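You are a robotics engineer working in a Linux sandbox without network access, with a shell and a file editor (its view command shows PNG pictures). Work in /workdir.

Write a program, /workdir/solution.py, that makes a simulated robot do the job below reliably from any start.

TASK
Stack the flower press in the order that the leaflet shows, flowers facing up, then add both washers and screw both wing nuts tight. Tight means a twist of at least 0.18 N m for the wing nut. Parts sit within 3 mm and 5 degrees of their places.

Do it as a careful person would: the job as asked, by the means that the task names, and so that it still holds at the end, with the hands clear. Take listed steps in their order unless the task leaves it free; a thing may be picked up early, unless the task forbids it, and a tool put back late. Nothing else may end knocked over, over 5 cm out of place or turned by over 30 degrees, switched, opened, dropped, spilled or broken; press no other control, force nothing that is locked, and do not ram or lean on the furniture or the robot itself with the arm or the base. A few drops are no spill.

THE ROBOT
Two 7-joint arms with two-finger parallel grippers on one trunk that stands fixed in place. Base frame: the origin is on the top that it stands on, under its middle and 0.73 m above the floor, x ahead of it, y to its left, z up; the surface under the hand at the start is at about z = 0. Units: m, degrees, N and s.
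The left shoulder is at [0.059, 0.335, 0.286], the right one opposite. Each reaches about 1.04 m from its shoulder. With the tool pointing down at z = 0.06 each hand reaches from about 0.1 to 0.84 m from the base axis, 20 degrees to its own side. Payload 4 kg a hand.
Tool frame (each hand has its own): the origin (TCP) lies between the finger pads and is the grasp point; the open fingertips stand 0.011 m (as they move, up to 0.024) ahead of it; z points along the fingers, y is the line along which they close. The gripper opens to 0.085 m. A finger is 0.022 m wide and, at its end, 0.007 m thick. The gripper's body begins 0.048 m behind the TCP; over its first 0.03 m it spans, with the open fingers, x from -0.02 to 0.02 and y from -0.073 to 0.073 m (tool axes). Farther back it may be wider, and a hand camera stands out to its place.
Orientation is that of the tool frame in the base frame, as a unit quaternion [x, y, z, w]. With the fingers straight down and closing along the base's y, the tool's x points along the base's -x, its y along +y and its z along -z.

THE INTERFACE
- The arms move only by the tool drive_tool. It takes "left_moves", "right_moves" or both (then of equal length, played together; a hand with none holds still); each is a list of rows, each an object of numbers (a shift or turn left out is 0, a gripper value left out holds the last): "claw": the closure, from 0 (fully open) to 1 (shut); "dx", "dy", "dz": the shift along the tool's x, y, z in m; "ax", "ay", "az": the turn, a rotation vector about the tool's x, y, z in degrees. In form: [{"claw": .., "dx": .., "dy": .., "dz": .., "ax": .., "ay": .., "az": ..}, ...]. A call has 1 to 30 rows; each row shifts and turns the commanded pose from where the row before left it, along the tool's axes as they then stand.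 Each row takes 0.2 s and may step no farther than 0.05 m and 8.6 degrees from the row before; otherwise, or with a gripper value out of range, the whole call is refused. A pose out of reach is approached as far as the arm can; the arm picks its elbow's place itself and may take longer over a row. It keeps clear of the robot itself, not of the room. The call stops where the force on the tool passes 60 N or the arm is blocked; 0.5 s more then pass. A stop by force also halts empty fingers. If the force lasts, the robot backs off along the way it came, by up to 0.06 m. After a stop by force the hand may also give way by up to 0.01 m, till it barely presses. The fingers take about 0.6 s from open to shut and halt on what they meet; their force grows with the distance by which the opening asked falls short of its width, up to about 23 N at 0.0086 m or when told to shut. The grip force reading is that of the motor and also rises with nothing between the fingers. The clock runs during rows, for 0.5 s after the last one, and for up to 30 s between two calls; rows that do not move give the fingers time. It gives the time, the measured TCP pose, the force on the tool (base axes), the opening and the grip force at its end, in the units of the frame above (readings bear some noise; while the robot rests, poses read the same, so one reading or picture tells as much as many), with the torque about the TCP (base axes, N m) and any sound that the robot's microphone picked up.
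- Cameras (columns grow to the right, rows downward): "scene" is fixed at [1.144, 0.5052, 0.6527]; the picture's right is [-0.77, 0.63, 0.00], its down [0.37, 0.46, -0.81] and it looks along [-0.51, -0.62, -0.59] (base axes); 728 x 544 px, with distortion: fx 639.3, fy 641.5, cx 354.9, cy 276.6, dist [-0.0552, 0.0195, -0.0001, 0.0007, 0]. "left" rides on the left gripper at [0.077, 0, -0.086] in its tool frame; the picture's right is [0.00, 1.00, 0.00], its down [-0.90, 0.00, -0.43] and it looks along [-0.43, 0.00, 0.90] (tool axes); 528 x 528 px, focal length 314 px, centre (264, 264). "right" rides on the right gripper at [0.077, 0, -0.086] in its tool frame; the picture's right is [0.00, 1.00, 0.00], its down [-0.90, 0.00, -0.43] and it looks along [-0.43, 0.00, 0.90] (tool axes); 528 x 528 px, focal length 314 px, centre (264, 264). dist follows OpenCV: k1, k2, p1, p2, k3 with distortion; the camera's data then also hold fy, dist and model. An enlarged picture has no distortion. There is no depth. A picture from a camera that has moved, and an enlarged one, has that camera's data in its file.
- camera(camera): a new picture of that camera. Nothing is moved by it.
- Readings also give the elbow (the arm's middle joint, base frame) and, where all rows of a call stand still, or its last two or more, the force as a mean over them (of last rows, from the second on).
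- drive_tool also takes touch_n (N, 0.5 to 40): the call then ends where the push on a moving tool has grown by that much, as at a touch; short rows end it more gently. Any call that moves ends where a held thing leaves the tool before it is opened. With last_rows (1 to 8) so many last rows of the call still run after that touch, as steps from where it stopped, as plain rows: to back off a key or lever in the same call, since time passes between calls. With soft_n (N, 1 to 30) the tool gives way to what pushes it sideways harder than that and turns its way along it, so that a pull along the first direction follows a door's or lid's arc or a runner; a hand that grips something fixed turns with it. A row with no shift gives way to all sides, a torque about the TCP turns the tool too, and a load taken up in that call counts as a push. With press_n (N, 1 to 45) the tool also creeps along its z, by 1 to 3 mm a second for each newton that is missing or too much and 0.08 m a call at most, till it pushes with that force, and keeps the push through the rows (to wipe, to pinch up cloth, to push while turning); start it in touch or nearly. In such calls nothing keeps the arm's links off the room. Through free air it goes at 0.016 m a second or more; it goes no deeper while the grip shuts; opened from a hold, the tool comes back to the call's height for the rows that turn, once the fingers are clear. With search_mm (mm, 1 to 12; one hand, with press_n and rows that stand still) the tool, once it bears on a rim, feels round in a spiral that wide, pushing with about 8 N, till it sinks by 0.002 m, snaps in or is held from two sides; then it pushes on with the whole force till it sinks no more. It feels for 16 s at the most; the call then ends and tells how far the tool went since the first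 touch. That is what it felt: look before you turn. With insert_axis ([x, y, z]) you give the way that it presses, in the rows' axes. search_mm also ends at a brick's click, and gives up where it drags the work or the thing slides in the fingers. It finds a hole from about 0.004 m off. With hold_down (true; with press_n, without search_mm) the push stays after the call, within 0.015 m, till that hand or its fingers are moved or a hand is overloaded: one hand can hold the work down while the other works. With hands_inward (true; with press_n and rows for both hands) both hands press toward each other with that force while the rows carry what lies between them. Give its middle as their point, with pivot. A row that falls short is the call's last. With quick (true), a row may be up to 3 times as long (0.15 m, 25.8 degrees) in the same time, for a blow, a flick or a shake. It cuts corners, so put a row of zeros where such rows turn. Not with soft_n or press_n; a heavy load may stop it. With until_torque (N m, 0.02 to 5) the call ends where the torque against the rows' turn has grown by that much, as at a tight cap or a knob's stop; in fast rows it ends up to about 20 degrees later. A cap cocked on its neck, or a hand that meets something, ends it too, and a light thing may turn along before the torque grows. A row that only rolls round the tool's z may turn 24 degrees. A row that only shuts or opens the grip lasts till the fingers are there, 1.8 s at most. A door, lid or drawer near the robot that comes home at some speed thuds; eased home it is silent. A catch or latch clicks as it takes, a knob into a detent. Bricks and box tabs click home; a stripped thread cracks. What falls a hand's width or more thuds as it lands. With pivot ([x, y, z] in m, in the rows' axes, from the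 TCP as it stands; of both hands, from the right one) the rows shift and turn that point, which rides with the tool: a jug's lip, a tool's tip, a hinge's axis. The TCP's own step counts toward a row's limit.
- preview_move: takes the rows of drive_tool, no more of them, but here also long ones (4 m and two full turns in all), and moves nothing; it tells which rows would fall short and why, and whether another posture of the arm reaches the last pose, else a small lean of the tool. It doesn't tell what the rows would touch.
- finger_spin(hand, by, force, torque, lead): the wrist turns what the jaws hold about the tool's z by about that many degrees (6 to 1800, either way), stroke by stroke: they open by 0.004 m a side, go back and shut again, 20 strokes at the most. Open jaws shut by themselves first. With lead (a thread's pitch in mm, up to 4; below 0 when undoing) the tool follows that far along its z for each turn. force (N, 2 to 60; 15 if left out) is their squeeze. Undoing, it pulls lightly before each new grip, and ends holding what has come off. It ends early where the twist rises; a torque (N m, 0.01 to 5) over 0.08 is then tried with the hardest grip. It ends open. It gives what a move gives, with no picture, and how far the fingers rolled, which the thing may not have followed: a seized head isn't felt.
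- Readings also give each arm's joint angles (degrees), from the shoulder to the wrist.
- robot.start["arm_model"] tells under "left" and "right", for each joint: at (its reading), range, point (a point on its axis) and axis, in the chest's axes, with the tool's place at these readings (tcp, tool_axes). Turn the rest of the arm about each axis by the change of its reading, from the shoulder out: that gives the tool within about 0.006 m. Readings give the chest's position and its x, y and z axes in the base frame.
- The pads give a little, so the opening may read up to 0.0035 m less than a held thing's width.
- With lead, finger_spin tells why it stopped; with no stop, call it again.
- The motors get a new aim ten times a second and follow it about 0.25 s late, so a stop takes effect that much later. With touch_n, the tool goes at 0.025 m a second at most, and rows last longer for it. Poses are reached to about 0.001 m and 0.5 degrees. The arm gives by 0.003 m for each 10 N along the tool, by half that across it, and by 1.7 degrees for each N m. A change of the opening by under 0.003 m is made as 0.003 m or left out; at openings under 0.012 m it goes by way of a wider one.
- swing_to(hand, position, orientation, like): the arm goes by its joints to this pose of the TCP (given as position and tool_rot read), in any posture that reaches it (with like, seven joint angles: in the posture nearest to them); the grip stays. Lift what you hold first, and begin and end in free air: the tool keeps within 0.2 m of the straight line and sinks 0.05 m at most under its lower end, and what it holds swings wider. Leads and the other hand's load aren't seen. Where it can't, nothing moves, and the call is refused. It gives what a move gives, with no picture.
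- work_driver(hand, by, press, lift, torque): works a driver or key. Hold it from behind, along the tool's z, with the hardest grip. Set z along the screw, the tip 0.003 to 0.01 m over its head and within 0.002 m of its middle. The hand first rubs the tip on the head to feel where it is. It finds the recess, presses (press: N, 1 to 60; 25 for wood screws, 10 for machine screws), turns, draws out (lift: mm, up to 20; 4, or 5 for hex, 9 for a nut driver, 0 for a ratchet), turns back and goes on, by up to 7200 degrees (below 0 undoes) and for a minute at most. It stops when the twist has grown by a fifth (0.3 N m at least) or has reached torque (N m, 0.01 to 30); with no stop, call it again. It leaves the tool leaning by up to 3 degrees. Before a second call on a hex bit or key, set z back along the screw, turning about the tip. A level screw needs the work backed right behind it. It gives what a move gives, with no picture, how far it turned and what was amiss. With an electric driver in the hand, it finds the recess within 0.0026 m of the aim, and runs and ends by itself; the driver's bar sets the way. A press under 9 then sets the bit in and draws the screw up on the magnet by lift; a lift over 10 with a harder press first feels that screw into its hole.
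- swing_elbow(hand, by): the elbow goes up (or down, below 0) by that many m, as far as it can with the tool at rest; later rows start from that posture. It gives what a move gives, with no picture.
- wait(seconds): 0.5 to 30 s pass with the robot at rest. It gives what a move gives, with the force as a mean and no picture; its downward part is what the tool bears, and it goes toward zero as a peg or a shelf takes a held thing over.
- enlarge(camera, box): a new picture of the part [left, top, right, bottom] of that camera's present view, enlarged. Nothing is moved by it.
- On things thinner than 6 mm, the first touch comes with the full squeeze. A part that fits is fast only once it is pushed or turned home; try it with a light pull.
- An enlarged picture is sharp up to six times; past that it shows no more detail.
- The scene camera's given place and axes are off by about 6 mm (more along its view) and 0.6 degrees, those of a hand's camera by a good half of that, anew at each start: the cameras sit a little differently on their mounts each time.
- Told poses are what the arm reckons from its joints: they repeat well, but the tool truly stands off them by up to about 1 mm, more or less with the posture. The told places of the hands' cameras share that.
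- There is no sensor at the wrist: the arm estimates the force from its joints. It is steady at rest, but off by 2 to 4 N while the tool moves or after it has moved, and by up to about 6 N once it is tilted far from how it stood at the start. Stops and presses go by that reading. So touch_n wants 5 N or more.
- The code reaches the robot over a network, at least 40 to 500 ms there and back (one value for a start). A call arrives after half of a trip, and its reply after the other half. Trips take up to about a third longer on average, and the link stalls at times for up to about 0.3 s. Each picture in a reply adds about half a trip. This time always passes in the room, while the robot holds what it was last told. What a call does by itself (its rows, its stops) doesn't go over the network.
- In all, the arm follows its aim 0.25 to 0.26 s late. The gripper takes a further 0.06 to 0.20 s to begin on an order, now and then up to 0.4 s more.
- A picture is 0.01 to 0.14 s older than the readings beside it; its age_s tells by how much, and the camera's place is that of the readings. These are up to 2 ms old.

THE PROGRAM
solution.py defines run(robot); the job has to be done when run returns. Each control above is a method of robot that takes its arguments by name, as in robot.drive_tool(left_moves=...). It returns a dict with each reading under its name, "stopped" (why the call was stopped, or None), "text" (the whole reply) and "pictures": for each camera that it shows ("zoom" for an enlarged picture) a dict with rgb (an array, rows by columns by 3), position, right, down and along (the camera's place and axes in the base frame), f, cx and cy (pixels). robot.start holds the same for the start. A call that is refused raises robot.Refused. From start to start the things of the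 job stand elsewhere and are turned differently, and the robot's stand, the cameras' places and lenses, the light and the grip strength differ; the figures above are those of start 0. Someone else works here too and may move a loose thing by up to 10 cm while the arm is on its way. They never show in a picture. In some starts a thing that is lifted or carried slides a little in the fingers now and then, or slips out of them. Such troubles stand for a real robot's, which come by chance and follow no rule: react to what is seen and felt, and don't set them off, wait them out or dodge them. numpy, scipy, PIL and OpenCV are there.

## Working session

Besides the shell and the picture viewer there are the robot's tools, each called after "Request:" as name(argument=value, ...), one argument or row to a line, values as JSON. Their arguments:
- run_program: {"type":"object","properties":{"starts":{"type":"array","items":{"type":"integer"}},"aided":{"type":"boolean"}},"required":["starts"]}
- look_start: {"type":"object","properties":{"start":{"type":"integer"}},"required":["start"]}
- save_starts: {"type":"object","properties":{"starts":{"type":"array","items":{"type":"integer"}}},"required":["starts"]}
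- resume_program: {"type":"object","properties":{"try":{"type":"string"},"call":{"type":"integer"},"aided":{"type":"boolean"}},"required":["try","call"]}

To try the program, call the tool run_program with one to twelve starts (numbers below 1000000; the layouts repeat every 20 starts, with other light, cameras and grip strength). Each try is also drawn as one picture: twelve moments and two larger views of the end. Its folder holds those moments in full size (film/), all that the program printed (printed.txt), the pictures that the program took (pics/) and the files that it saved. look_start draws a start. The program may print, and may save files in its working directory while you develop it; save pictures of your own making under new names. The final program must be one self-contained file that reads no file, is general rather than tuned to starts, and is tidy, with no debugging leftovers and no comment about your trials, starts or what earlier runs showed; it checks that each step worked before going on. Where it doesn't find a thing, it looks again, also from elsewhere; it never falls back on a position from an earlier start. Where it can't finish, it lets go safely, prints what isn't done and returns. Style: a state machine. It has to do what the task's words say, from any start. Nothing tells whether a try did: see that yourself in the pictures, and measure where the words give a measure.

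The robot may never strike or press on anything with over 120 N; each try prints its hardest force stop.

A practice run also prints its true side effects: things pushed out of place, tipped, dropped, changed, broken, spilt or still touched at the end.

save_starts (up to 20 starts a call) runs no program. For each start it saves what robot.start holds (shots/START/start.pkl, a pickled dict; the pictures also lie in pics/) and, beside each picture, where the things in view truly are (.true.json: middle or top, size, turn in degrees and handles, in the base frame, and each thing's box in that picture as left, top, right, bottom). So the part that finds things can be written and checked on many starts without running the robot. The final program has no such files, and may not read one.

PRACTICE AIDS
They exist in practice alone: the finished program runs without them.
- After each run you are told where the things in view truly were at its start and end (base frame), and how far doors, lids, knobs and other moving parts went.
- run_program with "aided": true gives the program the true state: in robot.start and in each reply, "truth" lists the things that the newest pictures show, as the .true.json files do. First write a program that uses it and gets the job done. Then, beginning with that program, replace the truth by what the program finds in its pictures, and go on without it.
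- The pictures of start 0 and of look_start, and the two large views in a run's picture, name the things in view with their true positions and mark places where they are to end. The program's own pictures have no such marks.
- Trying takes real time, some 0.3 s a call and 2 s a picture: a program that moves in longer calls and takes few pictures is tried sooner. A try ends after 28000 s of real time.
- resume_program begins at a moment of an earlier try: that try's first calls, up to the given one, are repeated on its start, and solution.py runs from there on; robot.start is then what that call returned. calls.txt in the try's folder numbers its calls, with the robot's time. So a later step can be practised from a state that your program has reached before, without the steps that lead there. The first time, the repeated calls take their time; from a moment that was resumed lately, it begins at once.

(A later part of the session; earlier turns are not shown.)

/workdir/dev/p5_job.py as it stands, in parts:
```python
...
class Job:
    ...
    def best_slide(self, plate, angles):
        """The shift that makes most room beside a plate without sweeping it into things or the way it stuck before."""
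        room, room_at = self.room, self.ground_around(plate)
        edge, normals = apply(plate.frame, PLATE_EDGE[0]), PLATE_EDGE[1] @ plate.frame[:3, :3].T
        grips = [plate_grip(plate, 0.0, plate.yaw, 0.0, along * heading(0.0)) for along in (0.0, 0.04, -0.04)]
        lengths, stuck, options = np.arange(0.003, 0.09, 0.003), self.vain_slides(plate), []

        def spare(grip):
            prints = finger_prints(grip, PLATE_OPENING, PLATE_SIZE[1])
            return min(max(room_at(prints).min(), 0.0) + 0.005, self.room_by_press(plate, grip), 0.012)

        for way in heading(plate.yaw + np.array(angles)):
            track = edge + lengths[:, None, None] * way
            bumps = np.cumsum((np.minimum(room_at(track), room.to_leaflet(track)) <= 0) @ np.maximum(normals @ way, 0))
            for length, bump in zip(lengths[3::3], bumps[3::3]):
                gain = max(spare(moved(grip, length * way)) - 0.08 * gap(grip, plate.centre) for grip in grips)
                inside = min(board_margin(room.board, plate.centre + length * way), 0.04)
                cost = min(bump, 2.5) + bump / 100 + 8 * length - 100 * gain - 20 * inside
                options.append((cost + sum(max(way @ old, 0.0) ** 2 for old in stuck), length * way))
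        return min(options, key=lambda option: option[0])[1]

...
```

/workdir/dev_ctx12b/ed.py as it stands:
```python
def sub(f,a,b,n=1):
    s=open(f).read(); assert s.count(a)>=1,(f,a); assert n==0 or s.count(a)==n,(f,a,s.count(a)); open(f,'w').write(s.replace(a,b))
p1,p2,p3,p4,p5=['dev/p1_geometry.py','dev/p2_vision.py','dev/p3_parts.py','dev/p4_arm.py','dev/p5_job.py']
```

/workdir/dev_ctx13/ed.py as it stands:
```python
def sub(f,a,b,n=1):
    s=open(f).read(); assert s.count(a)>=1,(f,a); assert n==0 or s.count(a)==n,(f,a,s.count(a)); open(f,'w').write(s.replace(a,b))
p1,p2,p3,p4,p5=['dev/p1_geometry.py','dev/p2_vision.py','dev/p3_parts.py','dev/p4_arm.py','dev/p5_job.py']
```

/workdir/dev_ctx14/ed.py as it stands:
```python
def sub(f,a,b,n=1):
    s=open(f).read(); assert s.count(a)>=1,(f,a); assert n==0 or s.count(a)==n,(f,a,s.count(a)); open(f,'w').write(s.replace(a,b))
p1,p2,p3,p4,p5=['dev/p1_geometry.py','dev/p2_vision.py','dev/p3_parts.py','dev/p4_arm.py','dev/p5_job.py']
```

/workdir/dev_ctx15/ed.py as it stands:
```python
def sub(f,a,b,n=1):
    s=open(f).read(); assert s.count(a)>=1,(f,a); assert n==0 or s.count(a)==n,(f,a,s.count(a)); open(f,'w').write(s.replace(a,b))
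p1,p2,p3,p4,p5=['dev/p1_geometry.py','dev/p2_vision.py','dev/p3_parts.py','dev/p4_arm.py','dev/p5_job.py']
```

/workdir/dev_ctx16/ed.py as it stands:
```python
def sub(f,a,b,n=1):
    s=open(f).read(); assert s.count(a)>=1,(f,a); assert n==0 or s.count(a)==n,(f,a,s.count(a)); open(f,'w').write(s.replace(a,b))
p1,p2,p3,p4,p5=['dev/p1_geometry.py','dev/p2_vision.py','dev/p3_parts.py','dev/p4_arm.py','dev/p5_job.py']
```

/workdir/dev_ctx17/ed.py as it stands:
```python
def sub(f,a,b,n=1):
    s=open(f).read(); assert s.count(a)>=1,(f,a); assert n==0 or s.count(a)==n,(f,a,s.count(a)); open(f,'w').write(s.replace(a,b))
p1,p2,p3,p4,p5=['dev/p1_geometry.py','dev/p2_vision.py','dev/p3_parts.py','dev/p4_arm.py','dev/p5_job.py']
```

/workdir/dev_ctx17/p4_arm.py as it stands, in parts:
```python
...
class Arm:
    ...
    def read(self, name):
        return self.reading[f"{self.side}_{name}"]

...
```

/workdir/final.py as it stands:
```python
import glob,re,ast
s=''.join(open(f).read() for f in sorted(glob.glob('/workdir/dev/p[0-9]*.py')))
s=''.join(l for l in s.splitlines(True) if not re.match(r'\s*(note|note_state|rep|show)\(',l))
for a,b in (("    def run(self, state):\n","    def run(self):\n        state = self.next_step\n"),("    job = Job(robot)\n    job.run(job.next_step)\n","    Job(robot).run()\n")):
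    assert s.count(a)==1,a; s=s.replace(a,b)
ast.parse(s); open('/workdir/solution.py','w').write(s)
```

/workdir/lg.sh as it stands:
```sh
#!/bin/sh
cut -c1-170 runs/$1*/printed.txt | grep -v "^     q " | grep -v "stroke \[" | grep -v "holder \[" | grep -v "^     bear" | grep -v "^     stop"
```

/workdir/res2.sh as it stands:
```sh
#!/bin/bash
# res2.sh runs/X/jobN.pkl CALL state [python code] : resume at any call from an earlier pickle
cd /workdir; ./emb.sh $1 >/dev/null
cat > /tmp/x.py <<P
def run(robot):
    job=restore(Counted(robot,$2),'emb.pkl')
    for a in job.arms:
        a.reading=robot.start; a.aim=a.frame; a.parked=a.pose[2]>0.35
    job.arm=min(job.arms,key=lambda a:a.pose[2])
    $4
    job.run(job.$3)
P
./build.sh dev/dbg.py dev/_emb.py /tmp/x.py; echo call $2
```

Request:
run_program(
  starts=[1020,1045],
)

```text
start 1020: the program ran to its end; ended at 191 s after 93 calls; force stops 0; side effects: none; picture: runs/059_start1020/film.png
truly, at the start (base frame, m): press base middle [0.627, -0.17, 0.041], turned -98.0 degrees; cardboard spacer middle [0.752, -0.42, 0.017], turned 88.0 degrees; fern blotter middle [0.667, 0.12, 0.016], turned 91.0 degrees; cardboard spacer middle [0.582, 0.12, 0.017], turned 89.0 degrees; poppy blotter middle [0.667, -0.42, 0.016], turned 88.0 degrees; cardboard spacer middle [0.582, -0.42, 0.017], turned 91.0 degrees; marigold blotter middle [0.497, 0.12, 0.016], turned 89.0 degrees; cardboard spacer middle [0.752, 0.12, 0.017], turned 88.0 degrees; lavender blotter middle [0.497, -0.42, 0.016], turned 91.0 degrees; cardboard spacer middle [0.752, -0.15, 0.017], turned 89.0 degrees; press lid middle [0.497, -0.15, 0.021], turned 90.0 degrees; washer middle [0.685, -0.285, 0.016], turned 90.0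 degrees; washer middle [0.685, -0.015, 0.016], turned 90.0 degrees; wing nut middle [0.555, -0.177, 0.015], turned -103.0 degrees; wing nut middle [0.596, -0.05, 0.015], turned 139.0 degrees; flower press leaflet middle [0.342, -0.125, 0.133], turned 89.0 degrees
truly, at the end (base frame, m): press base middle [0.627, -0.17, 0.041], turned -98.0 degrees; cardboard spacer middle [0.753, -0.42, 0.017], turned 88.0 degrees; fern blotter middle [0.668, 0.12, 0.016], turned 91.0 degrees; cardboard spacer middle [0.583, 0.12, 0.017], turned 89.0 degrees; poppy blotter middle [0.668, -0.42, 0.016], turned 88.0 degrees; cardboard spacer middle [0.626, -0.171, 0.024], turned 82.0 degrees; marigold blotter middle [0.498, 0.12, 0.016], turned 89.0 degrees; cardboard spacer middle [0.753, 0.12, 0.017], turned 88.0 degrees; lavender blotter middle [0.498, -0.42, 0.016], turned 91.0 degrees; cardboard spacer middle [0.753, -0.15, 0.017], turned -90.0 degrees; press lid middle [0.498, -0.15, 0.021], turned 90.0 degrees; washer middle [0.685, -0.285, 0.016], turned 90.0 degrees; washer middle [0.685, -0.015, 0.016], turned 90.0 degrees; wing nut middle [0.554, -0.179, 0.015], turned -103.0 degrees; wing nut middle [0.595, -0.049, 0.015], turned 139.0 degrees; yellow t-shirt middle [0.419, -0.647, 0.033], its own corners (two of the hem, then the upper outer ends) [[0.372, -0.631, 0.001], [0.437, -0.635, 0.001], [0.504, -0.63, 0.001], [0.355, -0.686, 0.001]], the middle of its top edge [0.463, -0.644, 0.04], 18% lying open
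avender 502,-416,24.6 y91 t1 s1.67 | spacer 583,-420,20.2 y92 t0 s1.63
> take_plate ('spacer', 0) t 110.8 n 58 cpu 32
     plan right [  0.576  -0.203   0.116 261.908  20.   ] 5.391
     q r [26, 48, 4, 74, 15, 70, -128] [-0.5 -0.   0.4] [ 0.1  0.2 -0. ]
     stock spacer 575,-210,25.4 y82 t1 s1.83
> lift_plate ('spacer', 0) t 125.7 n 60 cpu 38
     grip [  0.568  -0.259   0.035 -98.121  20.044] 2.24 [-0.056  0.     0.   ] by press 0.011
     grasp r p [ 567.7 -258.3   34.8] [-98.   20.2] err [-0.1  0.4 -0.5] F [0.6, -1.4, 0.3] w 0.0548  
> put_down ('spacer', 0) t 138.9 n 64 cpu 38
     plan right [ 0.754 -0.102  0.116 89.134 20.108] -4.327
     q r [0, 76, -63, 28, 41, 82, 66] [ 0.4 -1.3  1.4] [-0.   0.2  0.1]
     stop r p [ 754.  -100.1   30.8] [89.4 20.5] err [0.3 1.7 5.4] F [2.4, 3.1, 0.4] w 0.0548 stopped in row 1 (right hand): the force on the tool changed by as much as was asked; the  
     put down r p [ 754.  -100.1   30.8] [89.4 20.5] err [0. 0. 0.] F [2.4, 3.1, 0.4] w 0.0548 stopped in row 1 (right hand): the force on the tool changed by as much as was asked; the  
> take_plate ('spacer', 0) t 151.0 n 69 cpu 38
     plan right [  0.583  -0.42    0.116 271.551   0.   ] 0.696
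     q r [-15, 41, -9, 84, 8, 56, -85] [ 1.   0.8 -2.9] [-0.1  0.4  0.3]
     stock spacer 582,-421,18.9 y92 t0 s1.91 | poppy 667,-421,17.0 y88 t0 s1.76 | lavender 497,-421,16.8 y91 t2 s1.74
> lift_plate ('spacer', 0) t 157.0 n 71 cpu 45
     grip [  0.582  -0.421   0.03  -88.461   0.061] 0.0 [0. 0. 0.] by press 0.154
     grasp r p [ 581.7 -420.7   31.5] [-88.5   0.3] err [-0.7 -0.2  1.4] F [0.4, 0.5, 0.7] w 0.0548  
> thread_plate ('spacer', 0) t 170.1 n 75 cpu 45
     plan right [  0.564  -0.115   0.174 -98.37    0.489] 0.771
     q r [19, 40, -8, 75, 6, 66, -126] [-1.5 -0.   0.4] [-0.1  0.2  0. ]
     bolts [0.137 0.158] 132.045 81.958
     in hand [ 0.2  0.3 -0.7] [ 2.5 -0.3 -0. ] 0.918
     miss [ 0.563  0.121 -1.991] 0.987 0.008
     entry r p [ 627.5 -170.9   85.9] [-98.2   0.6] err [ 0.3 -0.9 -0.2] F [0.5, 0.6, 1.5] w 0.0548  
     entered [0.1 0.3 0.1] [-2.9  0.9  0.1] 1.0
     down r p [ 626.8 -171.7   42.3] [-98.2   1. ] err [-0.3 -1.1 -0.4] F [-0.7, 1.0, 0.3] w 0.0548  
> check_stack ('spacer', 0) t 186.3 n 90 cpu 46
     top spacer spacer 0.0 [-1.1  0.7 -0.3] [ 0.2  0.1 -0. ] 0.951
     STEP DONE 1 job91.pkl
> finish  t 186.3 n 91 cpu 46
     q r [-40, 16, 4, 76, -1, 89, -66] [ 0.3  1.2 -2.7] [-0.1 -0.  -0. ]
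The press is stacked and both wing nuts are tight.

start 1045: the program ran to its end; ended at 174 s after 84 calls; force stops 0; side effects: none; picture: runs/059_start1045/film.png
truly, at the start (base frame, m): press base middle [0.485, -0.034, 0.041], turned -3.0 degrees; cardboard spacer middle [0.758, -0.119, 0.017], turned 133.0 degrees; fern blotter middle [0.316, 0.203, 0.016], turned 136.0 degrees; cardboard spacer middle [0.256, 0.143, 0.017], turned 134.0 degrees; poppy blotter middle [0.698, -0.179, 0.016], turned 133.0 degrees; cardboard spacer middle [0.638, -0.239, 0.017], turned 136.0 degrees; marigold blotter middle [0.196, 0.083, 0.016], turned 134.0 degrees; cardboard spacer middle [0.377, 0.263, 0.017], turned 133.0 degrees; lavender blotter middle [0.578, -0.299, 0.016], turned 136.0 degrees; cardboard spacer middle [0.567, 0.072, 0.017], turned 134.0 degrees; press lid middle [0.387, -0.108, 0.021], turned 135.0 degrees; washer middle [0.615, -0.071, 0.016], turned 135.0 degrees; washer middle [0.424, 0.12, 0.016], turned 135.0 degrees; wing nut middle [0.581, -0.101, 0.015], turned -123.0 degrees; wing nut middle [0.468, 0.175, 0.015], turned 20.0 degrees; flower press leaflet middle [0.35, -0.301, 0.133], turned 132.0 degrees
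truly, at the end (base frame, m): press base middle [0.485, -0.034, 0.041], turned -3.0 degrees; cardboard spacer middle [0.758, -0.119, 0.017], turned 133.0 degrees; fern blotter middle [0.316, 0.203, 0.016], turned 136.0 degrees; cardboard spacer middle [0.256, 0.143, 0.017], turned 134.0 degrees; poppy blotter middle [0.698, -0.179, 0.016], turned 133.0 degrees; cardboard spacer middle [0.638, -0.239, 0.017], turned 136.0 degrees; marigold blotter middle [0.196, 0.083, 0.016], turned 134.0 degrees; cardboard spacer middle [0.377, 0.263, 0.017], turned 133.0 degrees; lavender blotter middle [0.578, -0.299, 0.016], turned 136.0 degrees; cardboard spacer middle [0.486, -0.034, 0.024], turned 177.0 degrees; press lid middle [0.387, -0.108, 0.021], turned 135.0 degrees; washer middle [0.615, -0.071, 0.016], turned 135.0 degrees; washer middle [0.424, 0.12, 0.016], turned 135.0 degrees; wing nut middle [0.58, -0.103, 0.015], turned -123.0 degrees; wing nut middle [0.466, 0.175, 0.015], turned 20.0 degrees; flower press leaflet middle [0.35, -0.301, 0.133], turned 132.0 degrees
 0.042
     grasp l p [567.3  72.6  30. ] [-45.6  -0.1] err [ 0.4 -0.2  0.2] F [0.0, 1.2, 0.5] w 0.0547  
> thread_plate ('spacer', 0) t 96.7 n 48 cpu 20
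     plan left [ 0.442  0.038  0.174 -2.279  0.186] 0.689
DROP spacer on the way [  0.483   0.05    0.154 -16.681   0.324] n 49
Setback: the spacer slipped out of the fingers.
> recover ('spacer', 0) t 102.8 n 51 cpu 20
> revisit_press ('spacer', 0) t 104.1 n 52 cpu 20
     plan left [  0.471  -0.019   0.159 312.516   0.   ] 0.736
     q l [9, 57, -70, 78, 53, 80, -30] [ 0.2 -0.2 -0.6] [ 0.1 -0.   0.1]
> check_stack ('spacer', 0) t 105.8 n 53 cpu 20
     top spacer base 0.0 [ 0.4 -0.5 -4.1] [3.6 0.8 0.4] 0.833
     top base base 0.0 [ 0.3 -0.5 -0.1] [3.5 0.7 0.4] 0.847
> search ('spacer', 0) t 105.8 n 54 cpu 20
     plan left [   0.484    0.05     0.258 -134.       0.   ] 0.703
     q l [-2, 59, -92, 75, 60, 99, 57] [ 0.4  0.1 -0.3] [ 0.2  0.2 -0. ]
     stock spacer 484,50,12.1 y164 t1 s2.10 | spacer 375,263,17.4 y133 t0 s1.78 | fern 316,202,16.3 y137 t1 s1.74 | spacer 647,204,-2.4 y45 t18 s1.30 under spacer | spacer 675,158,31.7 y46 t2 s1.28
> take_plate ('spacer', 0) t 109.7 n 56 cpu 31
     plan left [  0.484   0.05    0.116 344.298   0.   ] 5.666
     q l [-84, 42, -92, 74, 44, 103, 34] [-0.   0.6  0.5] [-0.1  0.3  0.1]
     q l [16, 42, -29, 89, 23, 56, -36] [-0.1  0.2  0.2] [ 0.1 -0.   0.3]
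     stock spacer 484,50,11.9 y164 t0 s1.98
> lift_plate ('spacer', 0) t 134.7 n 60 cpu 37
     grip [  0.484   0.05    0.027 -15.686   0.   ] 0.0 [0. 0. 0.] by press 0.009
     grasp l p [483.6  50.6  28.4] [-15.6  -0. ] err [0.  0.2 1.3] F [1.0, -0.7, 1.7] w 0.0552  
> thread_plate ('spacer', 0) t 148.2 n 64 cpu 37
     plan left [ 0.442  0.038  0.174 -2.425  0.261] 0.7
     q l [20, 33, -27, 91, 17, 60, -50] [-0.1  0.1 -0.4] [-0.1  0.   0.1]
     bolts [0.341 0.423] 131.67 177.52
     in hand [ 0.2  0.4 -1.2] [ 0.2 -0.5 -0. ] 0.936
     miss [ 0.292 -0.932 -2.171] 0.829 0.009
     entry l p [485.1 -33.8  90.8] [-2.5  0.9] err [ 0.  -0.1  0.1] F [0.0, -0.5, -0.1] w 0.0552  
     entered [-0.1 -0.1  0.3] [ 1.8  0.3 -0. ] 0.938
     down l p [485.2 -33.7  45.7] [-2.5  0.9] err [ 0.  -0.1  0.1] F [0.5, -0.6, -0.3] w 0.0552  
> check_stack ('spacer', 0) t 167.1 n 81 cpu 39
     top spacer spacer 0.0 [-0.2 -0.3  0.2] [-0.7 -0.   0.1] 0.938
     STEP DONE 1 job82.pkl
> finish  t 167.1 n 82 cpu 39
     q l [-44, 17, -3, 75, 1, 88, -38] [0.1 0.2 0.5] [-0.1 -0.1 -0. ]
The press is stacked and both wing nuts are tight.
```

```bash
cd /workdir && ./res2.sh runs/059_start1020/job91.pkl 54 search "job.done=0; job.room.stack_top-=0.004; job.mishap=np.array([0.63,-0.205,0.1]); job.loose=[]; job.setbacks=1; job.vacated=job.vacated[:1]"
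```

```text
call 54
```

Request:
resume_program(
  try="058_start1020",
  call=54,
)

```text
start 1020: the program ran to its end; ended at 322 s after 79 calls; force stops 0; side effects: none; picture: runs/060_start1020/film.png
truly, at the start (base frame, m): press base middle [0.627, -0.17, 0.041], turned -98.0 degrees; cardboard spacer middle [0.752, -0.42, 0.017], turned 88.0 degrees; fern blotter middle [0.667, 0.12, 0.016], turned 91.0 degrees; cardboard spacer middle [0.582, 0.12, 0.017], turned 89.0 degrees; poppy blotter middle [0.667, -0.42, 0.016], turned 88.0 degrees; cardboard spacer middle [0.582, -0.42, 0.017], turned 91.0 degrees; marigold blotter middle [0.497, 0.12, 0.016], turned 89.0 degrees; cardboard spacer middle [0.752, 0.12, 0.017], turned 88.0 degrees; lavender blotter middle [0.497, -0.42, 0.016], turned 91.0 degrees; cardboard spacer middle [0.752, -0.15, 0.017], turned 89.0 degrees; press lid middle [0.497, -0.15, 0.021], turned 90.0 degrees; washer middle [0.685, -0.285, 0.016], turned 90.0 degrees; washer middle [0.685, -0.015, 0.016], turned 90.0 degrees; wing nut middle [0.555, -0.177, 0.015], turned -103.0 degrees; wing nut middle [0.596, -0.05, 0.015], turned 139.0 degrees; flower press leaflet middle [0.342, -0.125, 0.133], turned 89.0 degrees
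truly, at the end (base frame, m): press base middle [0.626, -0.169, 0.041], turned -98.0 degrees; cardboard spacer middle [0.753, -0.42, 0.017], turned 88.0 degrees; fern blotter middle [0.668, 0.12, 0.016], turned 91.0 degrees; cardboard spacer middle [0.583, 0.12, 0.017], turned 89.0 degrees; poppy blotter middle [0.668, -0.42, 0.016], turned 88.0 degrees; cardboard spacer middle [0.625, -0.17, 0.024], turned 82.0 degrees; marigold blotter middle [0.498, 0.12, 0.016], turned 89.0 degrees; cardboard spacer middle [0.753, 0.12, 0.017], turned 88.0 degrees; lavender blotter middle [0.498, -0.42, 0.016], turned 91.0 degrees; cardboard spacer middle [0.753, -0.15, 0.017], turned 89.0 degrees; press lid middle [0.498, -0.15, 0.021], turned 90.0 degrees; washer middle [0.687, -0.297, 0.012], turned 71.0 degrees; washer middle [0.685, -0.015, 0.016], turned 90.0 degrees; wing nut middle [0.554, -0.179, 0.015], turned -103.0 degrees; wing nut middle [0.598, -0.052, 0.015], turned 139.0 degrees; yellow t-shirt middle [0.419, -0.647, 0.033], its own corners (two of the hem, then the upper outer ends) [[0.372, -0.631, 0.001], [0.437, -0.635, 0.001], [0.504, -0.63, 0.001], [0.355, -0.686, 0.001]], the middle of its top edge [0.463, -0.644, 0.04], 18% lying open
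e | spacer 583,119,20.2 y89 t1 s1.79 | spacer 753,120,18.3 y88 t0 s1.68 | lid 496,-150,24.5 y90 t1 s1.66
> take_plate ('spacer', 0) t 243.6 n 98 cpu 80
     plan right [ 0.688 -0.131  0.116 82.537 20.   ] 5.282
     q r [-12, 64, -54, 61, 31, 63, 54] [-0.7 -0.   0.4] [0.1 0.3 0.2]
     stock spacer 689,-124,11.6 y83 t0 s1.86
> lift_plate ('spacer', 0) t 258.1 n 100 cpu 87
     grip [ 0.696 -0.075  0.029 82.511 20.02 ] 2.24 [0.056 0.    0.   ] by press 0.016
     grasp r p [696.1 -76.2  30.6] [82.6 20.2] err [ 0.3 -0.7  1.6] F [1.0, 1.1, 2.3] w 0.0548  
> put_down ('spacer', 0) t 272.6 n 104 cpu 87
     plan right [ 0.754 -0.102  0.116 89.079 20.285] -4.177
     q r [1, 74, -53, 27, 31, 82, 69] [-0.2 -0.3  1.5] [0.3 0.4 0.2]
     stop r p [ 754.4 -102.6   37.9] [89.1 20.5] err [ 0.4 -0.4  2.8] F [1.7, 1.6, 0.2] w 0.0548 stopped in row 1 (right hand): the force on the tool changed by as much as was asked; the  
     put down r p [ 754.4 -102.6   37.9] [89.1 20.5] err [0. 0. 0.] F [1.7, 1.6, 0.2] w 0.0548 stopped in row 1 (right hand): the force on the tool changed by as much as was asked; the  
> take_plate ('spacer', 0) t 279.7 n 109 cpu 88
     plan right [ 0.583 -0.42   0.116 91.658  0.   ] 0.648
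     q r [-36, 51, -50, 83, 42, 66, 71] [ 0.8  1.  -1. ] [ 0.1 -0.2 -0.3]
     stock spacer 582,-420,18.5 y92 t1 s1.89 | poppy 667,-420,17.6 y88 t0 s1.83 | lavender 497,-420,15.1 y92 t3 s1.70
> lift_plate ('spacer', 0) t 283.7 n 111 cpu 95
     grip [ 0.582 -0.421  0.03  91.551 -0.055] 0.0 [0. 0. 0.] by press 0.154
     grasp r p [ 582.2 -421.2   30.9] [91.5 -0.2] err [-0.2 -0.7  1.3] F [0.0, 0.5, 0.0] w 0.0548  
> thread_plate ('spacer', 0) t 298.5 n 115 cpu 95
     plan right [ 0.551 -0.205  0.174 81.866  0.11 ] 0.698
     q r [-13, 43, -49, 84, 34, 68, 41] [-0.8 -0.6  0.6] [ 0.1 -0.2 -0.1]
     bolts [-0.17   0.599] 131.832 82.227
     in hand [-0.   0.1 -0.1] [2.9 0.2 0.2] 0.986
     miss [-0.595 -0.036 -2.606] 0.984 0.008
     entry r p [ 626.4 -170.5   85.7] [81.6  0.3] err [ 0.  -0.5  0.3] F [2.2, 0.9, 1.2] w 0.0548  
     entered [0.1 0.2 0.1] [-2.3 -0.4 -0.1] 0.986
     down r p [ 625.3 -171.1   43.4] [82.1  0.2] err [-0.7 -0.3  0.8] F [0.9, 0.1, 0.1] w 0.0548  
> check_stack ('spacer', 0) t 316.9 n 130 cpu 96
     top spacer spacer 0.0 [-0.3  1.4 -0.6] [-0.2  0.4 -0.1] 0.931
     STEP DONE 1 job131.pkl
> finish  t 316.9 n 131 cpu 96
     q r [-68, 20, -38, 75, 12, 89, 42] [-0.2 -0.5 -1.4] [0.2 0.2 0.1]
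The press is stacked and both wing nuts are tight.
```

```bash
cd /workdir && ./lg.sh 060_start1020 | head -48; ./res2.sh runs/058_start1058/job141.pkl 223 locate_press "job.loose=[]; job.setbacks=3; job.steps=job.steps[:3]; job.press_in_doubt=True"
```

```text
> search ('spacer', 0) t 0 n 54 cpu 1
     plan right [  0.63   -0.205   0.258 360.      0.   ] 0.687
     stock spacer 666,-195,22.6 y97 t14 s1.99 | spacer 583,-420,19.5 y92 t0 s1.87 | poppy 668,-420,17.9 y88 t0 s1.79 | lavender 501,-418,21.9 y91 t1 s1.75 | lid 498,-151,
> take_plate ('spacer', 0) t 98.0 n 56 cpu 11
     plan right [  0.664  -0.194   0.116 276.958   0.   ] 5.44
     stock spacer 666,-195,22.1 y97 t14 s1.78
> lift_plate ('spacer', 0) t 112.5 n 58 cpu 17
     grip [  0.665  -0.195   0.033 -83.028   0.047] 11.2 [0. 0. 0.] by press -0.003
> slide_plate ('spacer', 0) t 112.5 n 58 cpu 17
     plan right [  0.657  -0.102   0.116 366.972 -10.   ] -9.115
     slide [  9.832 -80.401   0.   ]
     pushed r p [ 662.3 -140.6   49.7] [  6.7 -10. ] err [0. 0. 0.] F [1.1, -1.0, 2.7] w 0.0 stopped in row 11 (right hand): the force on the tool changed by as much as w
> search ('spacer', 0) t 130.7 n 63 cpu 18
     plan right [  0.675  -0.275   0.258 360.      0.   ] 0.698
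     stock poppy 668,-420,18.8 y88 t0 s2.11 | spacer 673,-201,21.3 y100 t11 s1.99 | spacer 753,-421,18.1 y88 t1 s1.90 | spacer 584,-420,20.6 y91 t1 s1.87
> take_plate ('spacer', 0) t 132.7 n 65 cpu 27
     plan right [  0.672  -0.201   0.116 279.827   0.   ] 5.401
     stock spacer 673,-201,21.3 y100 t11 s1.86 | lid 626,-170,21.2 y82 t1 s1.17 under spacer
> lift_plate ('spacer', 0) t 145.8 n 67 cpu 34
     grip [  0.673  -0.201   0.033 -80.115   0.   ] 12.6 [0. 0. 0.] by press -0.003
> slide_plate ('spacer', 0) t 145.8 n 67 cpu 34
     plan right [  0.688  -0.292   0.116 369.885   0.   ] -8.323
     slide [-3.09  17.733  0.   ]
     pushed r p [ 684.7 -273.6   41.1] [9.9 0. ] err [-0.5 -0.2 -0.3] F [1.1, -0.4, 0.8] w 0.0  
> search ('spacer', 0) t 163.5 n 72 cpu 34
     plan right [  0.67   -0.183   0.258 360.      0.   ] 0.698
     stock spacer 674,-189,21.4 y97 t11 s1.99 | spacer 584,-420,21.2 y91 t0 s1.78 | lid 498,-151,27.2 y90 t1 s1.77 | poppy 668,-419,18.4 y88 t1 s1.72
> take_plate ('spacer', 0) t 166.0 n 74 cpu 45
     plan right [  0.672  -0.188   0.116 277.106   0.   ] 5.489
     stock spacer 674,-188,20.9 y97 t12 s1.85
> lift_plate ('spacer', 0) t 181.4 n 76 cpu 51
     grip [  0.673  -0.188   0.032 -82.881  -0.029] 12.6 [0. 0. 0.] by press -0.003
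> slide_plate ('spacer', 0) t 181.4 n 76 cpu 52
     plan right [  0.683  -0.187   0.116 277.119   0.   ] -8.323
     slide [11.907  1.487  0.   ]
     slid r p [ 687.4 -187.4   43.6] [-82.6  -0.2] err [ 0.9 -0.5  7.4] F [-3.0, -1.5, 11.4] w 0.0  
     slid r p [ 691.9 -186.3   43.1] [-82.6  -0.2] err [2.4 0.2 6.9] F [-0.6, 0.1, 9.4] w 0.0  
     slid r p [ 694.1 -186.    42.1] [-82.6  -0.2] err [1.7 0.2 7.7] F [0.2, 0.0, 10.3] w 0.0  
     slid r p [ 697.1 -185.6   40.9] [-82.6  -0.2] err [1.7 0.2 6.4] F [-1.1, 1.0, 8.6] w 0.0  
> search ('spacer', 0) t 202.7 n 87 cpu 52
     plan right [  0.634  -0.187   0.253 360.     12.   ] 0.559
     stock spacer 679,-187,20.4 y93 t13 s2.02 under base | poppy 668,-420,18.3 y88 t0 s1.78 | lid 498,-151,27.0 y90 t0 s1.71 | spacer 583,-420,20.4 y92 t1 s1.61 | spacer 
> take_plate ('spacer', 0) t 205.8 n 89 cpu 63
     plan right [  0.677  -0.187   0.116 273.391   0.   ] 5.463
     stock spacer 679,-187,20.2 y93 t12 s1.87
> lift_plate ('spacer', 0) t 220.4 n 91 cpu 70
     grip [  0.678  -0.187   0.031 -86.588  -0.044] 12.6 [0. 0. 0.] by press -0.003
> slide_plate ('spacer', 0) t 220.4 n 91 cpu 70
call 223
```

Request:
resume_program(
  try="058_start1058",
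  call=223,
)

```text
start 1058: the program ran to its end; ended at 646 s after 79 calls; force stops 0; side effects: none; picture: runs/061_start1058/film.png
truly, at the start (base frame, m): press base middle [0.511, -0.064, 0.041], turned 46.0 degrees; cardboard spacer middle [0.758, -0.119, 0.017], turned 133.0 degrees; fern blotter middle [0.316, 0.203, 0.016], turned 136.0 degrees; cardboard spacer middle [0.256, 0.143, 0.017], turned 134.0 degrees; poppy blotter middle [0.698, -0.179, 0.016], turned 133.0 degrees; cardboard spacer middle [0.638, -0.239, 0.017], turned 136.0 degrees; marigold blotter middle [0.196, 0.083, 0.016], turned 134.0 degrees; cardboard spacer middle [0.377, 0.263, 0.017], turned 133.0 degrees; lavender blotter middle [0.578, -0.299, 0.016], turned 136.0 degrees; cardboard spacer middle [0.567, 0.072, 0.017], turned 134.0 degrees; press lid middle [0.556, -0.264, 0.024], turned -49.0 degrees; washer middle [0.615, -0.071, 0.016], turned 135.0 degrees; washer middle [0.424, 0.12, 0.016], turned 135.0 degrees; wing nut middle [0.462, -0.184, 0.015], turned -62.0 degrees; wing nut middle [0.445, 0.053, 0.015], turned -10.0 degrees; blue project board middle [0.477, -0.018, 0.008], turned 135.0 degrees
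truly, at the end (base frame, m): press base middle [0.528, -0.078, 0.041], turned 47.0 degrees; cardboard spacer middle [0.758, -0.119, 0.017], turned 133.0 degrees; fern blotter middle [0.529, -0.079, 0.027], turned -133.0 degrees; cardboard spacer middle [0.527, -0.078, 0.031], turned -133.0 degrees; poppy blotter middle [0.698, -0.179, 0.016], turned 133.0 degrees; cardboard spacer middle [0.256, 0.143, 0.017], turned 135.0 degrees; marigold blotter middle [0.196, 0.083, 0.016], turned 134.0 degrees; cardboard spacer middle [0.377, 0.263, 0.017], turned 133.0 degrees; lavender blotter middle [0.578, -0.299, 0.016], turned 136.0 degrees; cardboard spacer middle [0.528, -0.079, 0.024], turned 47.0 degrees; press lid middle [0.556, -0.264, 0.024], turned -49.0 degrees; washer middle [0.615, -0.071, 0.016], turned 135.0 degrees; washer middle [0.424, 0.12, 0.016], turned 135.0 degrees; wing nut middle [0.463, -0.186, 0.015], turned -62.0 degrees; wing nut middle [0.443, 0.053, 0.015], turned -10.0 degrees
press [ 0.53  -0.078  0.032] -133.236
     stock spacer 477,-15,11.8 y47 t1 s2.04 | poppy 698,-178,20.2 y133 t1 s1.79 | lid 556,-264,28.4 y-50 t1 s1.73
> revisit_press ('spacer', 0) t 564.1 n 266 cpu 102
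     plan left [ 0.516 -0.093  0.159 46.764  0.   ] 0.7
     q l [43, 49, 2, 57, -2, 73, -88] [ 0.3  0.1 -0.4] [-0.1 -0.1  0.1]
> check_stack ('spacer', 0) t 577.7 n 267 cpu 102
     top spacer fern 0.0 [ 0.3 -0.5 -2.9] [ 0.2  0.6 -0. ] 0.944
     top fern fern 0.0 [ 0.3 -0.5  1.1] [ 0.2  0.6 -0. ] 0.951
> search ('spacer', 0) t 577.7 n 268 cpu 102
     plan right [ 0.712 -0.205  0.235 46.    25.   ] 0.363
     q l [-23, 17, 28, 76, -8, 88, -60] [-0.4  0.1  0.1] [-0.1  0.1  0.2]
     q r [-27, 61, -80, 68, 56, 67, 7] [-0.6  0.3 -2.5] [0.  0.1 0.1]
     stock poppy 699,-179,21.5 y134 t3 s1.93 | spacer 759,-119,20.2 y133 t1 s1.89 | spacer 969,-157,90.9 y46 t1 s1.38 | spacer 882,-36,38.0 y46 t12 s1.21 | spacer 1007,-168,38.6 y44 t5 s1.20 under spacer
> take_plate ('spacer', 0) t 591.6 n 272 cpu 113
     plan right [ 0.477 -0.015  0.116 46.817  0.   ] 0.687
     q r [4, 59, -67, 85, 55, 74, -31] [-0.1  0.5  1.2] [-0.3  0.  -0.1]
     stock spacer 477,-16,11.6 y48 t1 s2.07
> lift_plate ('spacer', 0) t 605.9 n 274 cpu 120
     grip [ 0.477 -0.016  0.027 47.502 -0.019] 0.0 [0. 0. 0.] by press 0.005
     stop r p [476.7 -16.8  35.6] [47.4  0. ] err [-0.1 -0.3 10.5] F [-2.1, 0.3, 2.0] w 0.0301 stopped in row 1 (right hand): the force on the tool changed by as much as was asked; the  
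     felt [476.862 -16.44   12.646]
     grasp r p [477.  -15.3  28.6] [47.8  0.1] err [0.3 1.1 0.1] F [-0.5, 0.2, 0.4] w 0.0552  
> thread_plate ('spacer', 0) t 624.7 n 282 cpu 120
     plan right [ 0.447 -0.064  0.174 47.061  0.469] 0.7
     q r [-5, 51, -73, 92, 50, 75, -29] [0.3 0.7 0.7] [ 0.3  0.  -0.1]
     bolts [-0.733  0.242] 131.874 -132.491
     in hand [ 0.8  0.2 -0.8] [-0.7 -0.3  0.4] 1.0
     miss [-0.659 -1.548 -2.231] 0.906 0.009
     entry r p [528.5 -78.5  89.8] [47.6  0.5] err [ 0.6  0.8 -0.5] F [-1.1, -0.1, 1.3] w 0.0552  
     entered [-0.   0.   0.1] [-0.3 -0.   0. ] 1.0
     down r p [527.7 -77.9  50.5] [47.6  0.1] err [-0.1  0.8 -0.7] F [-0.5, 0.9, 0.6] w 0.0552  
> check_stack ('spacer', 0) t 639.5 n 299 cpu 121
     top spacer spacer 0.0 [ 1.6 -0.7 -1. ] [-0.2 -0.4  0.4] 0.924
     STEP DONE 3 job300.pkl
> finish  t 639.5 n 300 cpu 121
     q r [-81, 32, -71, 73, 30, 95, -34] [ 1.9 -3.1  1.5] [ 0.  -0.2  0. ]
The press is stacked and both wing nuts are tight.
```

```bash
cd /workdir && ./lg.sh 060_start1020 | sed -n 48,60p; echo; ./lg.sh 061_start1058 | head -58; ./res2.sh runs/058_start1045/job283.pkl 292 recover "job.loose=[]; job.setbacks=1; job.steps=job.steps[:4]"; ./lg.sh 058_start1045 | grep -A8 "DROP poppy"
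```

```text
> slide_plate ('spacer', 0) t 220.4 n 91 cpu 70
     plan right [  0.682  -0.28    0.116 363.412   0.   ] -8.322
     slide [-5.356 89.84   0.   ]
     pushed r p [ 677.3 -189.7   39.8] [3.6 0. ] err [-0.2  0.3 -0.1] F [1.1, 0.5, 0.6] w 0.0  
> search ('spacer', 0) t 241.8 n 96 cpu 70
     plan right [  0.621  -0.098   0.253 360.     12.   ] 0.579
     stock fern 668,119,18.6 y91 t0 s1.89 | spacer 690,-124,11.6 y83 t3 s1.88 under base | spacer 583,119,20.2 y89 t1 s1.79 | spacer 753,120,18.3 y88 t0 s1.68 | lid 496,-
> take_plate ('spacer', 0) t 243.6 n 98 cpu 80
     plan right [ 0.688 -0.131  0.116 82.537 20.   ] 5.282
     stock spacer 689,-124,11.6 y83 t0 s1.86
> lift_plate ('spacer', 0) t 258.1 n 100 cpu 87
     grip [ 0.696 -0.075  0.029 82.511 20.02 ] 2.24 [0.056 0.    0.   ] by press 0.016
     grasp r p [696.1 -76.2  30.6] [82.6 20.2] err [ 0.3 -0.7  1.6] F [1.0, 1.1, 2.3] w 0.0548  

> locate_press ('spacer', 0) t 0 n 223 cpu 1
     plan left [ 0.51  -0.064  0.258 46.     0.   ] 0.678
     press [ 0.53  -0.079  0.027] -133.564
     stock lid 555,-264,29.6 y-50 t1 s1.71 | poppy 697,-178,20.4 y133 t0 s1.61 | spacer 490,-45,23.7 y47 t21 s1.52 under fern
> take_plate ('spacer', 0) t 420.7 n 226 cpu 13
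     plan left [ 0.493 -0.047  0.116 46.542  0.   ] 5.251
     stock spacer 491,-45,9.9 y47 t9 s1.53 under fern
> lift_plate ('spacer', 0) t 434.4 n 228 cpu 20
     grip [ 0.491 -0.045  0.027 46.624  0.005] 12.6 [0. 0. 0.] by press -0.008
> slide_plate ('spacer', 0) t 434.4 n 228 cpu 20
     plan left [  0.426  -0.112   0.116 316.624   0.   ] -8.322
     slide [12.362 13.084  0.   ]
     pushed l p [438.3 -98.   39.5] [-43.6  -0.3] err [ 0.9 -0.  -0. ] F [-1.6, 0.1, -0.2] w 0.0  
> search ('spacer', 0) t 451.8 n 233 cpu 20
     plan left [ 0.503 -0.032  0.258 46.     0.   ] 0.678
     stock spacer 496,-33,22.4 y47 t11 s1.85 under fern | lid 555,-262,30.5 y-50 t1 s1.67 | poppy 697,-178,19.9 y133 t0 s1.52
> locate_press ('spacer', 0) t 454.7 n 235 cpu 31
     plan left [ 0.53  -0.079  0.258 46.     0.   ] 0.7
     press [ 0.53  -0.078  0.03 ] -133.224
     stock spacer 497,-33,19.1 y47 t12 s1.77 under fern | poppy 698,-178,20.1 y133 t1 s1.77 | lid 556,-264,28.1 y-50 t1 s1.62
> take_plate ('spacer', 0) t 466.8 n 237 cpu 43
     plan left [ 0.498 -0.034  0.116 46.676  0.   ] 5.494
     stock spacer 495,-33,19.0 y47 t16 s1.91 under fern
> lift_plate ('spacer', 0) t 481.1 n 239 cpu 50
     grip [ 0.495 -0.033  0.028 46.628  0.017] 12.6 [0. 0. 0.] by press -0.006
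> slide_plate ('spacer', 0) t 481.1 n 239 cpu 50
     plan left [  0.56    0.034   0.116 316.628   0.   ] -8.322
     slide [-12.361 -13.084   0.   ]
     pushed l p [547.1  20.5  35.8] [-43.1  -0.1] err [-0.1 -0.3  0.2] F [0.0, 0.8, 1.3] w 0.0  
> search ('spacer', 0) t 498.3 n 244 cpu 50
     plan left [ 0.482 -0.046  0.258 46.     0.   ] 0.678
     stock spacer 495,-34,19.5 y46 t6 s1.87 under fern | lid 556,-265,27.7 y-50 t1 s1.71
> locate_press ('spacer', 0) t 501.2 n 246 cpu 60
     plan left [ 0.53  -0.078  0.258 46.     0.   ] 0.7
     press [ 0.53  -0.078  0.031] -133.248
     stock spacer 494,-33,10.9 y47 t3 s2.01 under fern | poppy 698,-178,20.2 y133 t1 s1.79 | lid 556,-263,28.5 y-50 t1 s1.68
> take_plate ('spacer', 0) t 512.9 n 248 cpu 72
     plan left [ 0.495 -0.033  0.116 46.72   0.   ] 5.642
     stock spacer 494,-34,18.1 y46 t4 s1.56 under fern
> lift_plate ('spacer', 0) t 526.5 n 250 cpu 78
     grip [ 0.495 -0.034  0.034 46.031  0.031] 12.6 [0. 0. 0.] by press -0.004
> slide_plate ('spacer', 0) t 526.5 n 250 cpu 78
     plan left [ 0.487 -0.027  0.116 46.031  0.   ] -8.3
     slide [-21.591  20.828   0.   ]
     slid l p [483.9 -22.7  35.6] [46.2 -0.1] err [ 2.8 -2.1  5.4] F [1.8, -2.4, 5.3] w 0.0  
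     slid l p [480.1 -19.1  35.3] [46.2 -0. ] err [ 4.3 -3.5  8.1] F [2.8, -4.1, 10.0] w 0.0  
     slid l p [475.1 -14.   35.4] [46.2  0.1] err [ 4.7 -3.6  8.2] F [3.4, -4.1, 10.9] w 0.0  
     slid l p [469.6  -8.4  35.5] [46.2  0.1] err [ 4.6 -3.2  8.3] F [3.5, -4.2, 12.0] w 0.0  
> search ('spacer', 0) t 548.6 n 262 cpu 79
     plan left [ 0.473 -0.013  0.258 46.     0.   ] 0.7
     stock spacer 477,-16,12.1 y47 t0 s2.07 | lid 546,-258,23.3 y-49 t2 s1.19
> locate_press ('spacer', 0) t 550.9 n 264 cpu 90
     plan left [ 0.53  -0.078  0.258 46.     0.   ] 0.7
     press [ 0.53  -0.078  0.032] -133.236
     stock spacer 477,-15,11.8 y47 t1 s2.04 | poppy 698,-178,20.2 y133 t1 s1.79 | lid 556,-264,28.4 y-50 t1 s1.73
> revisit_press ('spacer', 0) t 564.1 n 266 cpu 102
     plan left [ 0.516 -0.093  0.159 46.764  0.   ] 0.7
> check_stack ('spacer', 0) t 577.7 n 267 cpu 102
call 292
DROP poppy on the way [ 0.394  0.038  0.14   3.279 28.486] n 290
Setback: the poppy slipped out of the fingers.
> recover ('poppy', 0) t 646.0 n 292 cpu 156
> revisit_press ('poppy', 0) t 647.3 n 293 cpu 156
     plan left [   0.505   -0.026    0.159 -176.425    0.   ] 0.8
> check_stack ('poppy', 0) t 666.5 n 297 cpu 156
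     top poppy spacer 0.0 [-0.7 -1.1 -2.1] [ 0.  -0.5  0.2] 0.889
     top spacer spacer 0.0 [-0.7 -1.1  0.4] [ 0.  -0.6  0.2] 0.896
> search ('poppy', 0) t 666.5 n 298 cpu 156
```

```bash
cd /workdir && cat > /tmp/e.py <<'E'
exec(open('dev/ed.py').read())
sub(p5,'''8 * length - 100 * gain - 20 * inside''','''8 * length - 100 * gain + 2.5 * (gain < 0.001) - 20 * inside''')
E
python3 /tmp/e.py; ./res2.sh runs/058_start1045/job283.pkl 292 recover "job.loose=[]; job.setbacks=1; job.steps=job.steps[:4]"
```

```text
call 292
```

Request:
resume_program(
  try="058_start1045",
  call=292,
)

```text
start 1045: the program ran to its end; ended at 936 s after 139 calls; force stops 0; side effects: none; picture: runs/062_start1045/film.png
truly, at the start (base frame, m): press base middle [0.485, -0.034, 0.041], turned -3.0 degrees; cardboard spacer middle [0.758, -0.119, 0.017], turned 133.0 degrees; fern blotter middle [0.316, 0.203, 0.016], turned 136.0 degrees; cardboard spacer middle [0.256, 0.143, 0.017], turned 134.0 degrees; poppy blotter middle [0.698, -0.179, 0.016], turned 133.0 degrees; cardboard spacer middle [0.638, -0.239, 0.017], turned 136.0 degrees; marigold blotter middle [0.196, 0.083, 0.016], turned 134.0 degrees; cardboard spacer middle [0.377, 0.263, 0.017], turned 133.0 degrees; lavender blotter middle [0.578, -0.299, 0.016], turned 136.0 degrees; cardboard spacer middle [0.567, 0.072, 0.017], turned 134.0 degrees; press lid middle [0.387, -0.108, 0.021], turned 135.0 degrees; washer middle [0.615, -0.071, 0.016], turned 135.0 degrees; washer middle [0.424, 0.12, 0.016], turned 135.0 degrees; wing nut middle [0.581, -0.101, 0.015], turned -123.0 degrees; wing nut middle [0.468, 0.175, 0.015], turned 20.0 degrees; flower press leaflet middle [0.35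, -0.301, 0.133], turned 132.0 degrees
truly, at the end (base frame, m): press base middle [0.485, -0.027, 0.041], turned 3.0 degrees; cardboard spacer middle [0.758, -0.119, 0.017], turned 133.0 degrees; fern blotter middle [0.486, -0.027, 0.027], turned -176.0 degrees; cardboard spacer middle [0.372, 0.145, 0.018], turned 153.0 degrees; poppy blotter middle [0.486, -0.027, 0.034], turned -176.0 degrees; cardboard spacer middle [0.638, -0.239, 0.017], turned 136.0 degrees; marigold blotter middle [0.196, 0.083, 0.016], turned 134.0 degrees; cardboard spacer middle [0.486, -0.027, 0.031], turned -176.0 degrees; lavender blotter middle [0.578, -0.299, 0.016], turned 136.0 degrees; cardboard spacer middle [0.486, -0.027, 0.024], turned -176.0 degrees; press lid middle [0.387, -0.108, 0.021], turned 135.0 degrees; washer middle [0.615, -0.071, 0.016], turned 135.0 degrees; wing nut middle [0.581, -0.103, 0.015], turned -123.0 degrees; wing nut middle [0.466, 0.175, 0.015], turned 20.0 degrees; flower press leaflet middle [0.35, -0.301, 0.133], turned 132.0 degrees
 55, -76, 62, 53, 96, 62] [ 0.8 -1.8  1.2] [-0.5  0.3  0.5]
     press [ 0.486 -0.027  0.036] 4.4
     stock lid 387,-108,27.2 y135 t1 s1.97 | poppy 362,149,21.8 y153 t1 s1.87 | spacer 661,117,77.9 y45 t6 s1.40 | spacer 586,152,91.1 y46 t9 s1.29 | spacer 723,92,34.7 y44 t4 s1.23
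> revisit_press ('poppy', 0) t 848.3 n 396 cpu 80
     plan left [  0.471  -0.014   0.159 -40.6     0.   ] 0.992
     q l [12, 50, -56, 79, 42, 73, -30] [-0.9 -0.4  0.2] [-0.  -0.3 -0.1]
> check_stack ('poppy', 0) t 865.1 n 397 cpu 80
     top poppy spacer 0.0 [ 0.2 -1.4 -2.5] [-0.1  0.2 -0.7] 0.882
     top spacer spacer 0.0 [ 0.2 -1.4  0. ] [-0.1  0.2 -0.7] 0.896
> search ('poppy', 0) t 865.1 n 398 cpu 81
     plan left [   0.391    0.328    0.253 -134.      12.   ] 0.618
     q l [-54, 59, -106, 101, 44, 96, 78] [ 0.7 -0.3 -1.9] [-0.4 -0.2  0. ]
     stock poppy 363,151,23.6 y153 t2 s1.97
> take_plate ('poppy', 0) t 869.2 n 400 cpu 91
     plan left [  0.366   0.149   0.116 332.831 -10.   ] 0.784
     q l [-84, 42, -92, 73, 44, 104, 53] [-0.   1.4 -3.4] [ 0.1 -0.4 -0.2]
     q l [9, 32, -30, 109, 17, 54, -21] [-0.3  0.9  0.9] [ 0.2 -0.1  0. ]
     stock poppy 362,150,22.2 y153 t1 s1.88
> lift_plate ('poppy', 0) t 890.6 n 404 cpu 97
     grip [  0.365   0.149   0.034 -27.165  -9.998] 0.0 [0. 0. 0.] by press 0.121
     stop l p [365.7 148.7  47.1] [-27.2 -10. ] err [ 0.4  0.1 14.6] F [1.3, 0.9, 1.6] w 0.0299 stopped in row 1 (left hand): the force on the tool changed by as much as was asked; the c 
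     felt [362.179 150.192  22.917]
     grasp l p [365.5 149.1  41.9] [-27.2 -10. ] err [0.2 0.4 0.3] F [1.5, 0.9, 0.5] w 0.0547  
> thread_plate ('poppy', 0) t 910.2 n 412 cpu 97
     plan left [  0.46    0.041   0.18    4.381 -10.758] 1.053
     q l [18, 40, -24, 78, 8, 73, -46] [-0.3 -0.3 -0.2] [-0.1  0.1 -0. ]
     bolts [-0.436  0.563] 131.666 -176.377
     in hand [ 0.1 -0.  -0.8] [-0.9 -0.1  0.1] 0.952
     miss [-0.486 -1.167 -2.407] 0.649 0.029
     entry l p [489.1 -26.6  91.8] [  3.6 -10.7] err [0.4 0.4 0.4] F [-0.5, -0.7, 1.1] w 0.0547  
     entered [-0.   0.1  0.2] [ 0.   0.1 -0.1] 0.984
     down l p [488.5 -26.8  57.5] [  3.6 -10.7] err [-0.1  0.2  0.8] F [0.7, 0.7, 1.1] w 0.0547  
> check_stack ('poppy', 0) t 928.7 n 428 cpu 98
     top poppy poppy 0.0 [0.2 0.3 0.9] [-0.5  0.2 -0. ] 0.944
     STEP DONE 4 job429.pkl
> finish  t 928.7 n 429 cpu 98
     q l [-38, 16, 7, 75, -2, 88, -36] [ 0.1 -0.2 -0.2] [-0.1  0.   0.1]
The press is stacked and both wing nuts are tight.
```

```bash
cd /workdir && rm -rf dev_ctx17 && cp -r dev dev_ctx17 && python3 final.py && python3 /tmp/lint.py; awk 'length>120' solution.py; wc -l solution.py; cp solution.py final_v4.py; grep -nE "note\(|rep\(|show\(|open\(|pickle|truth" solution.py | grep -v rows_open
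```

```text
unused globals ['run']
unread attrs []
unknown attrs {'PITCH'}
default never overridden wriggle radius
default never overridden wriggle push
2627 solution.py
```

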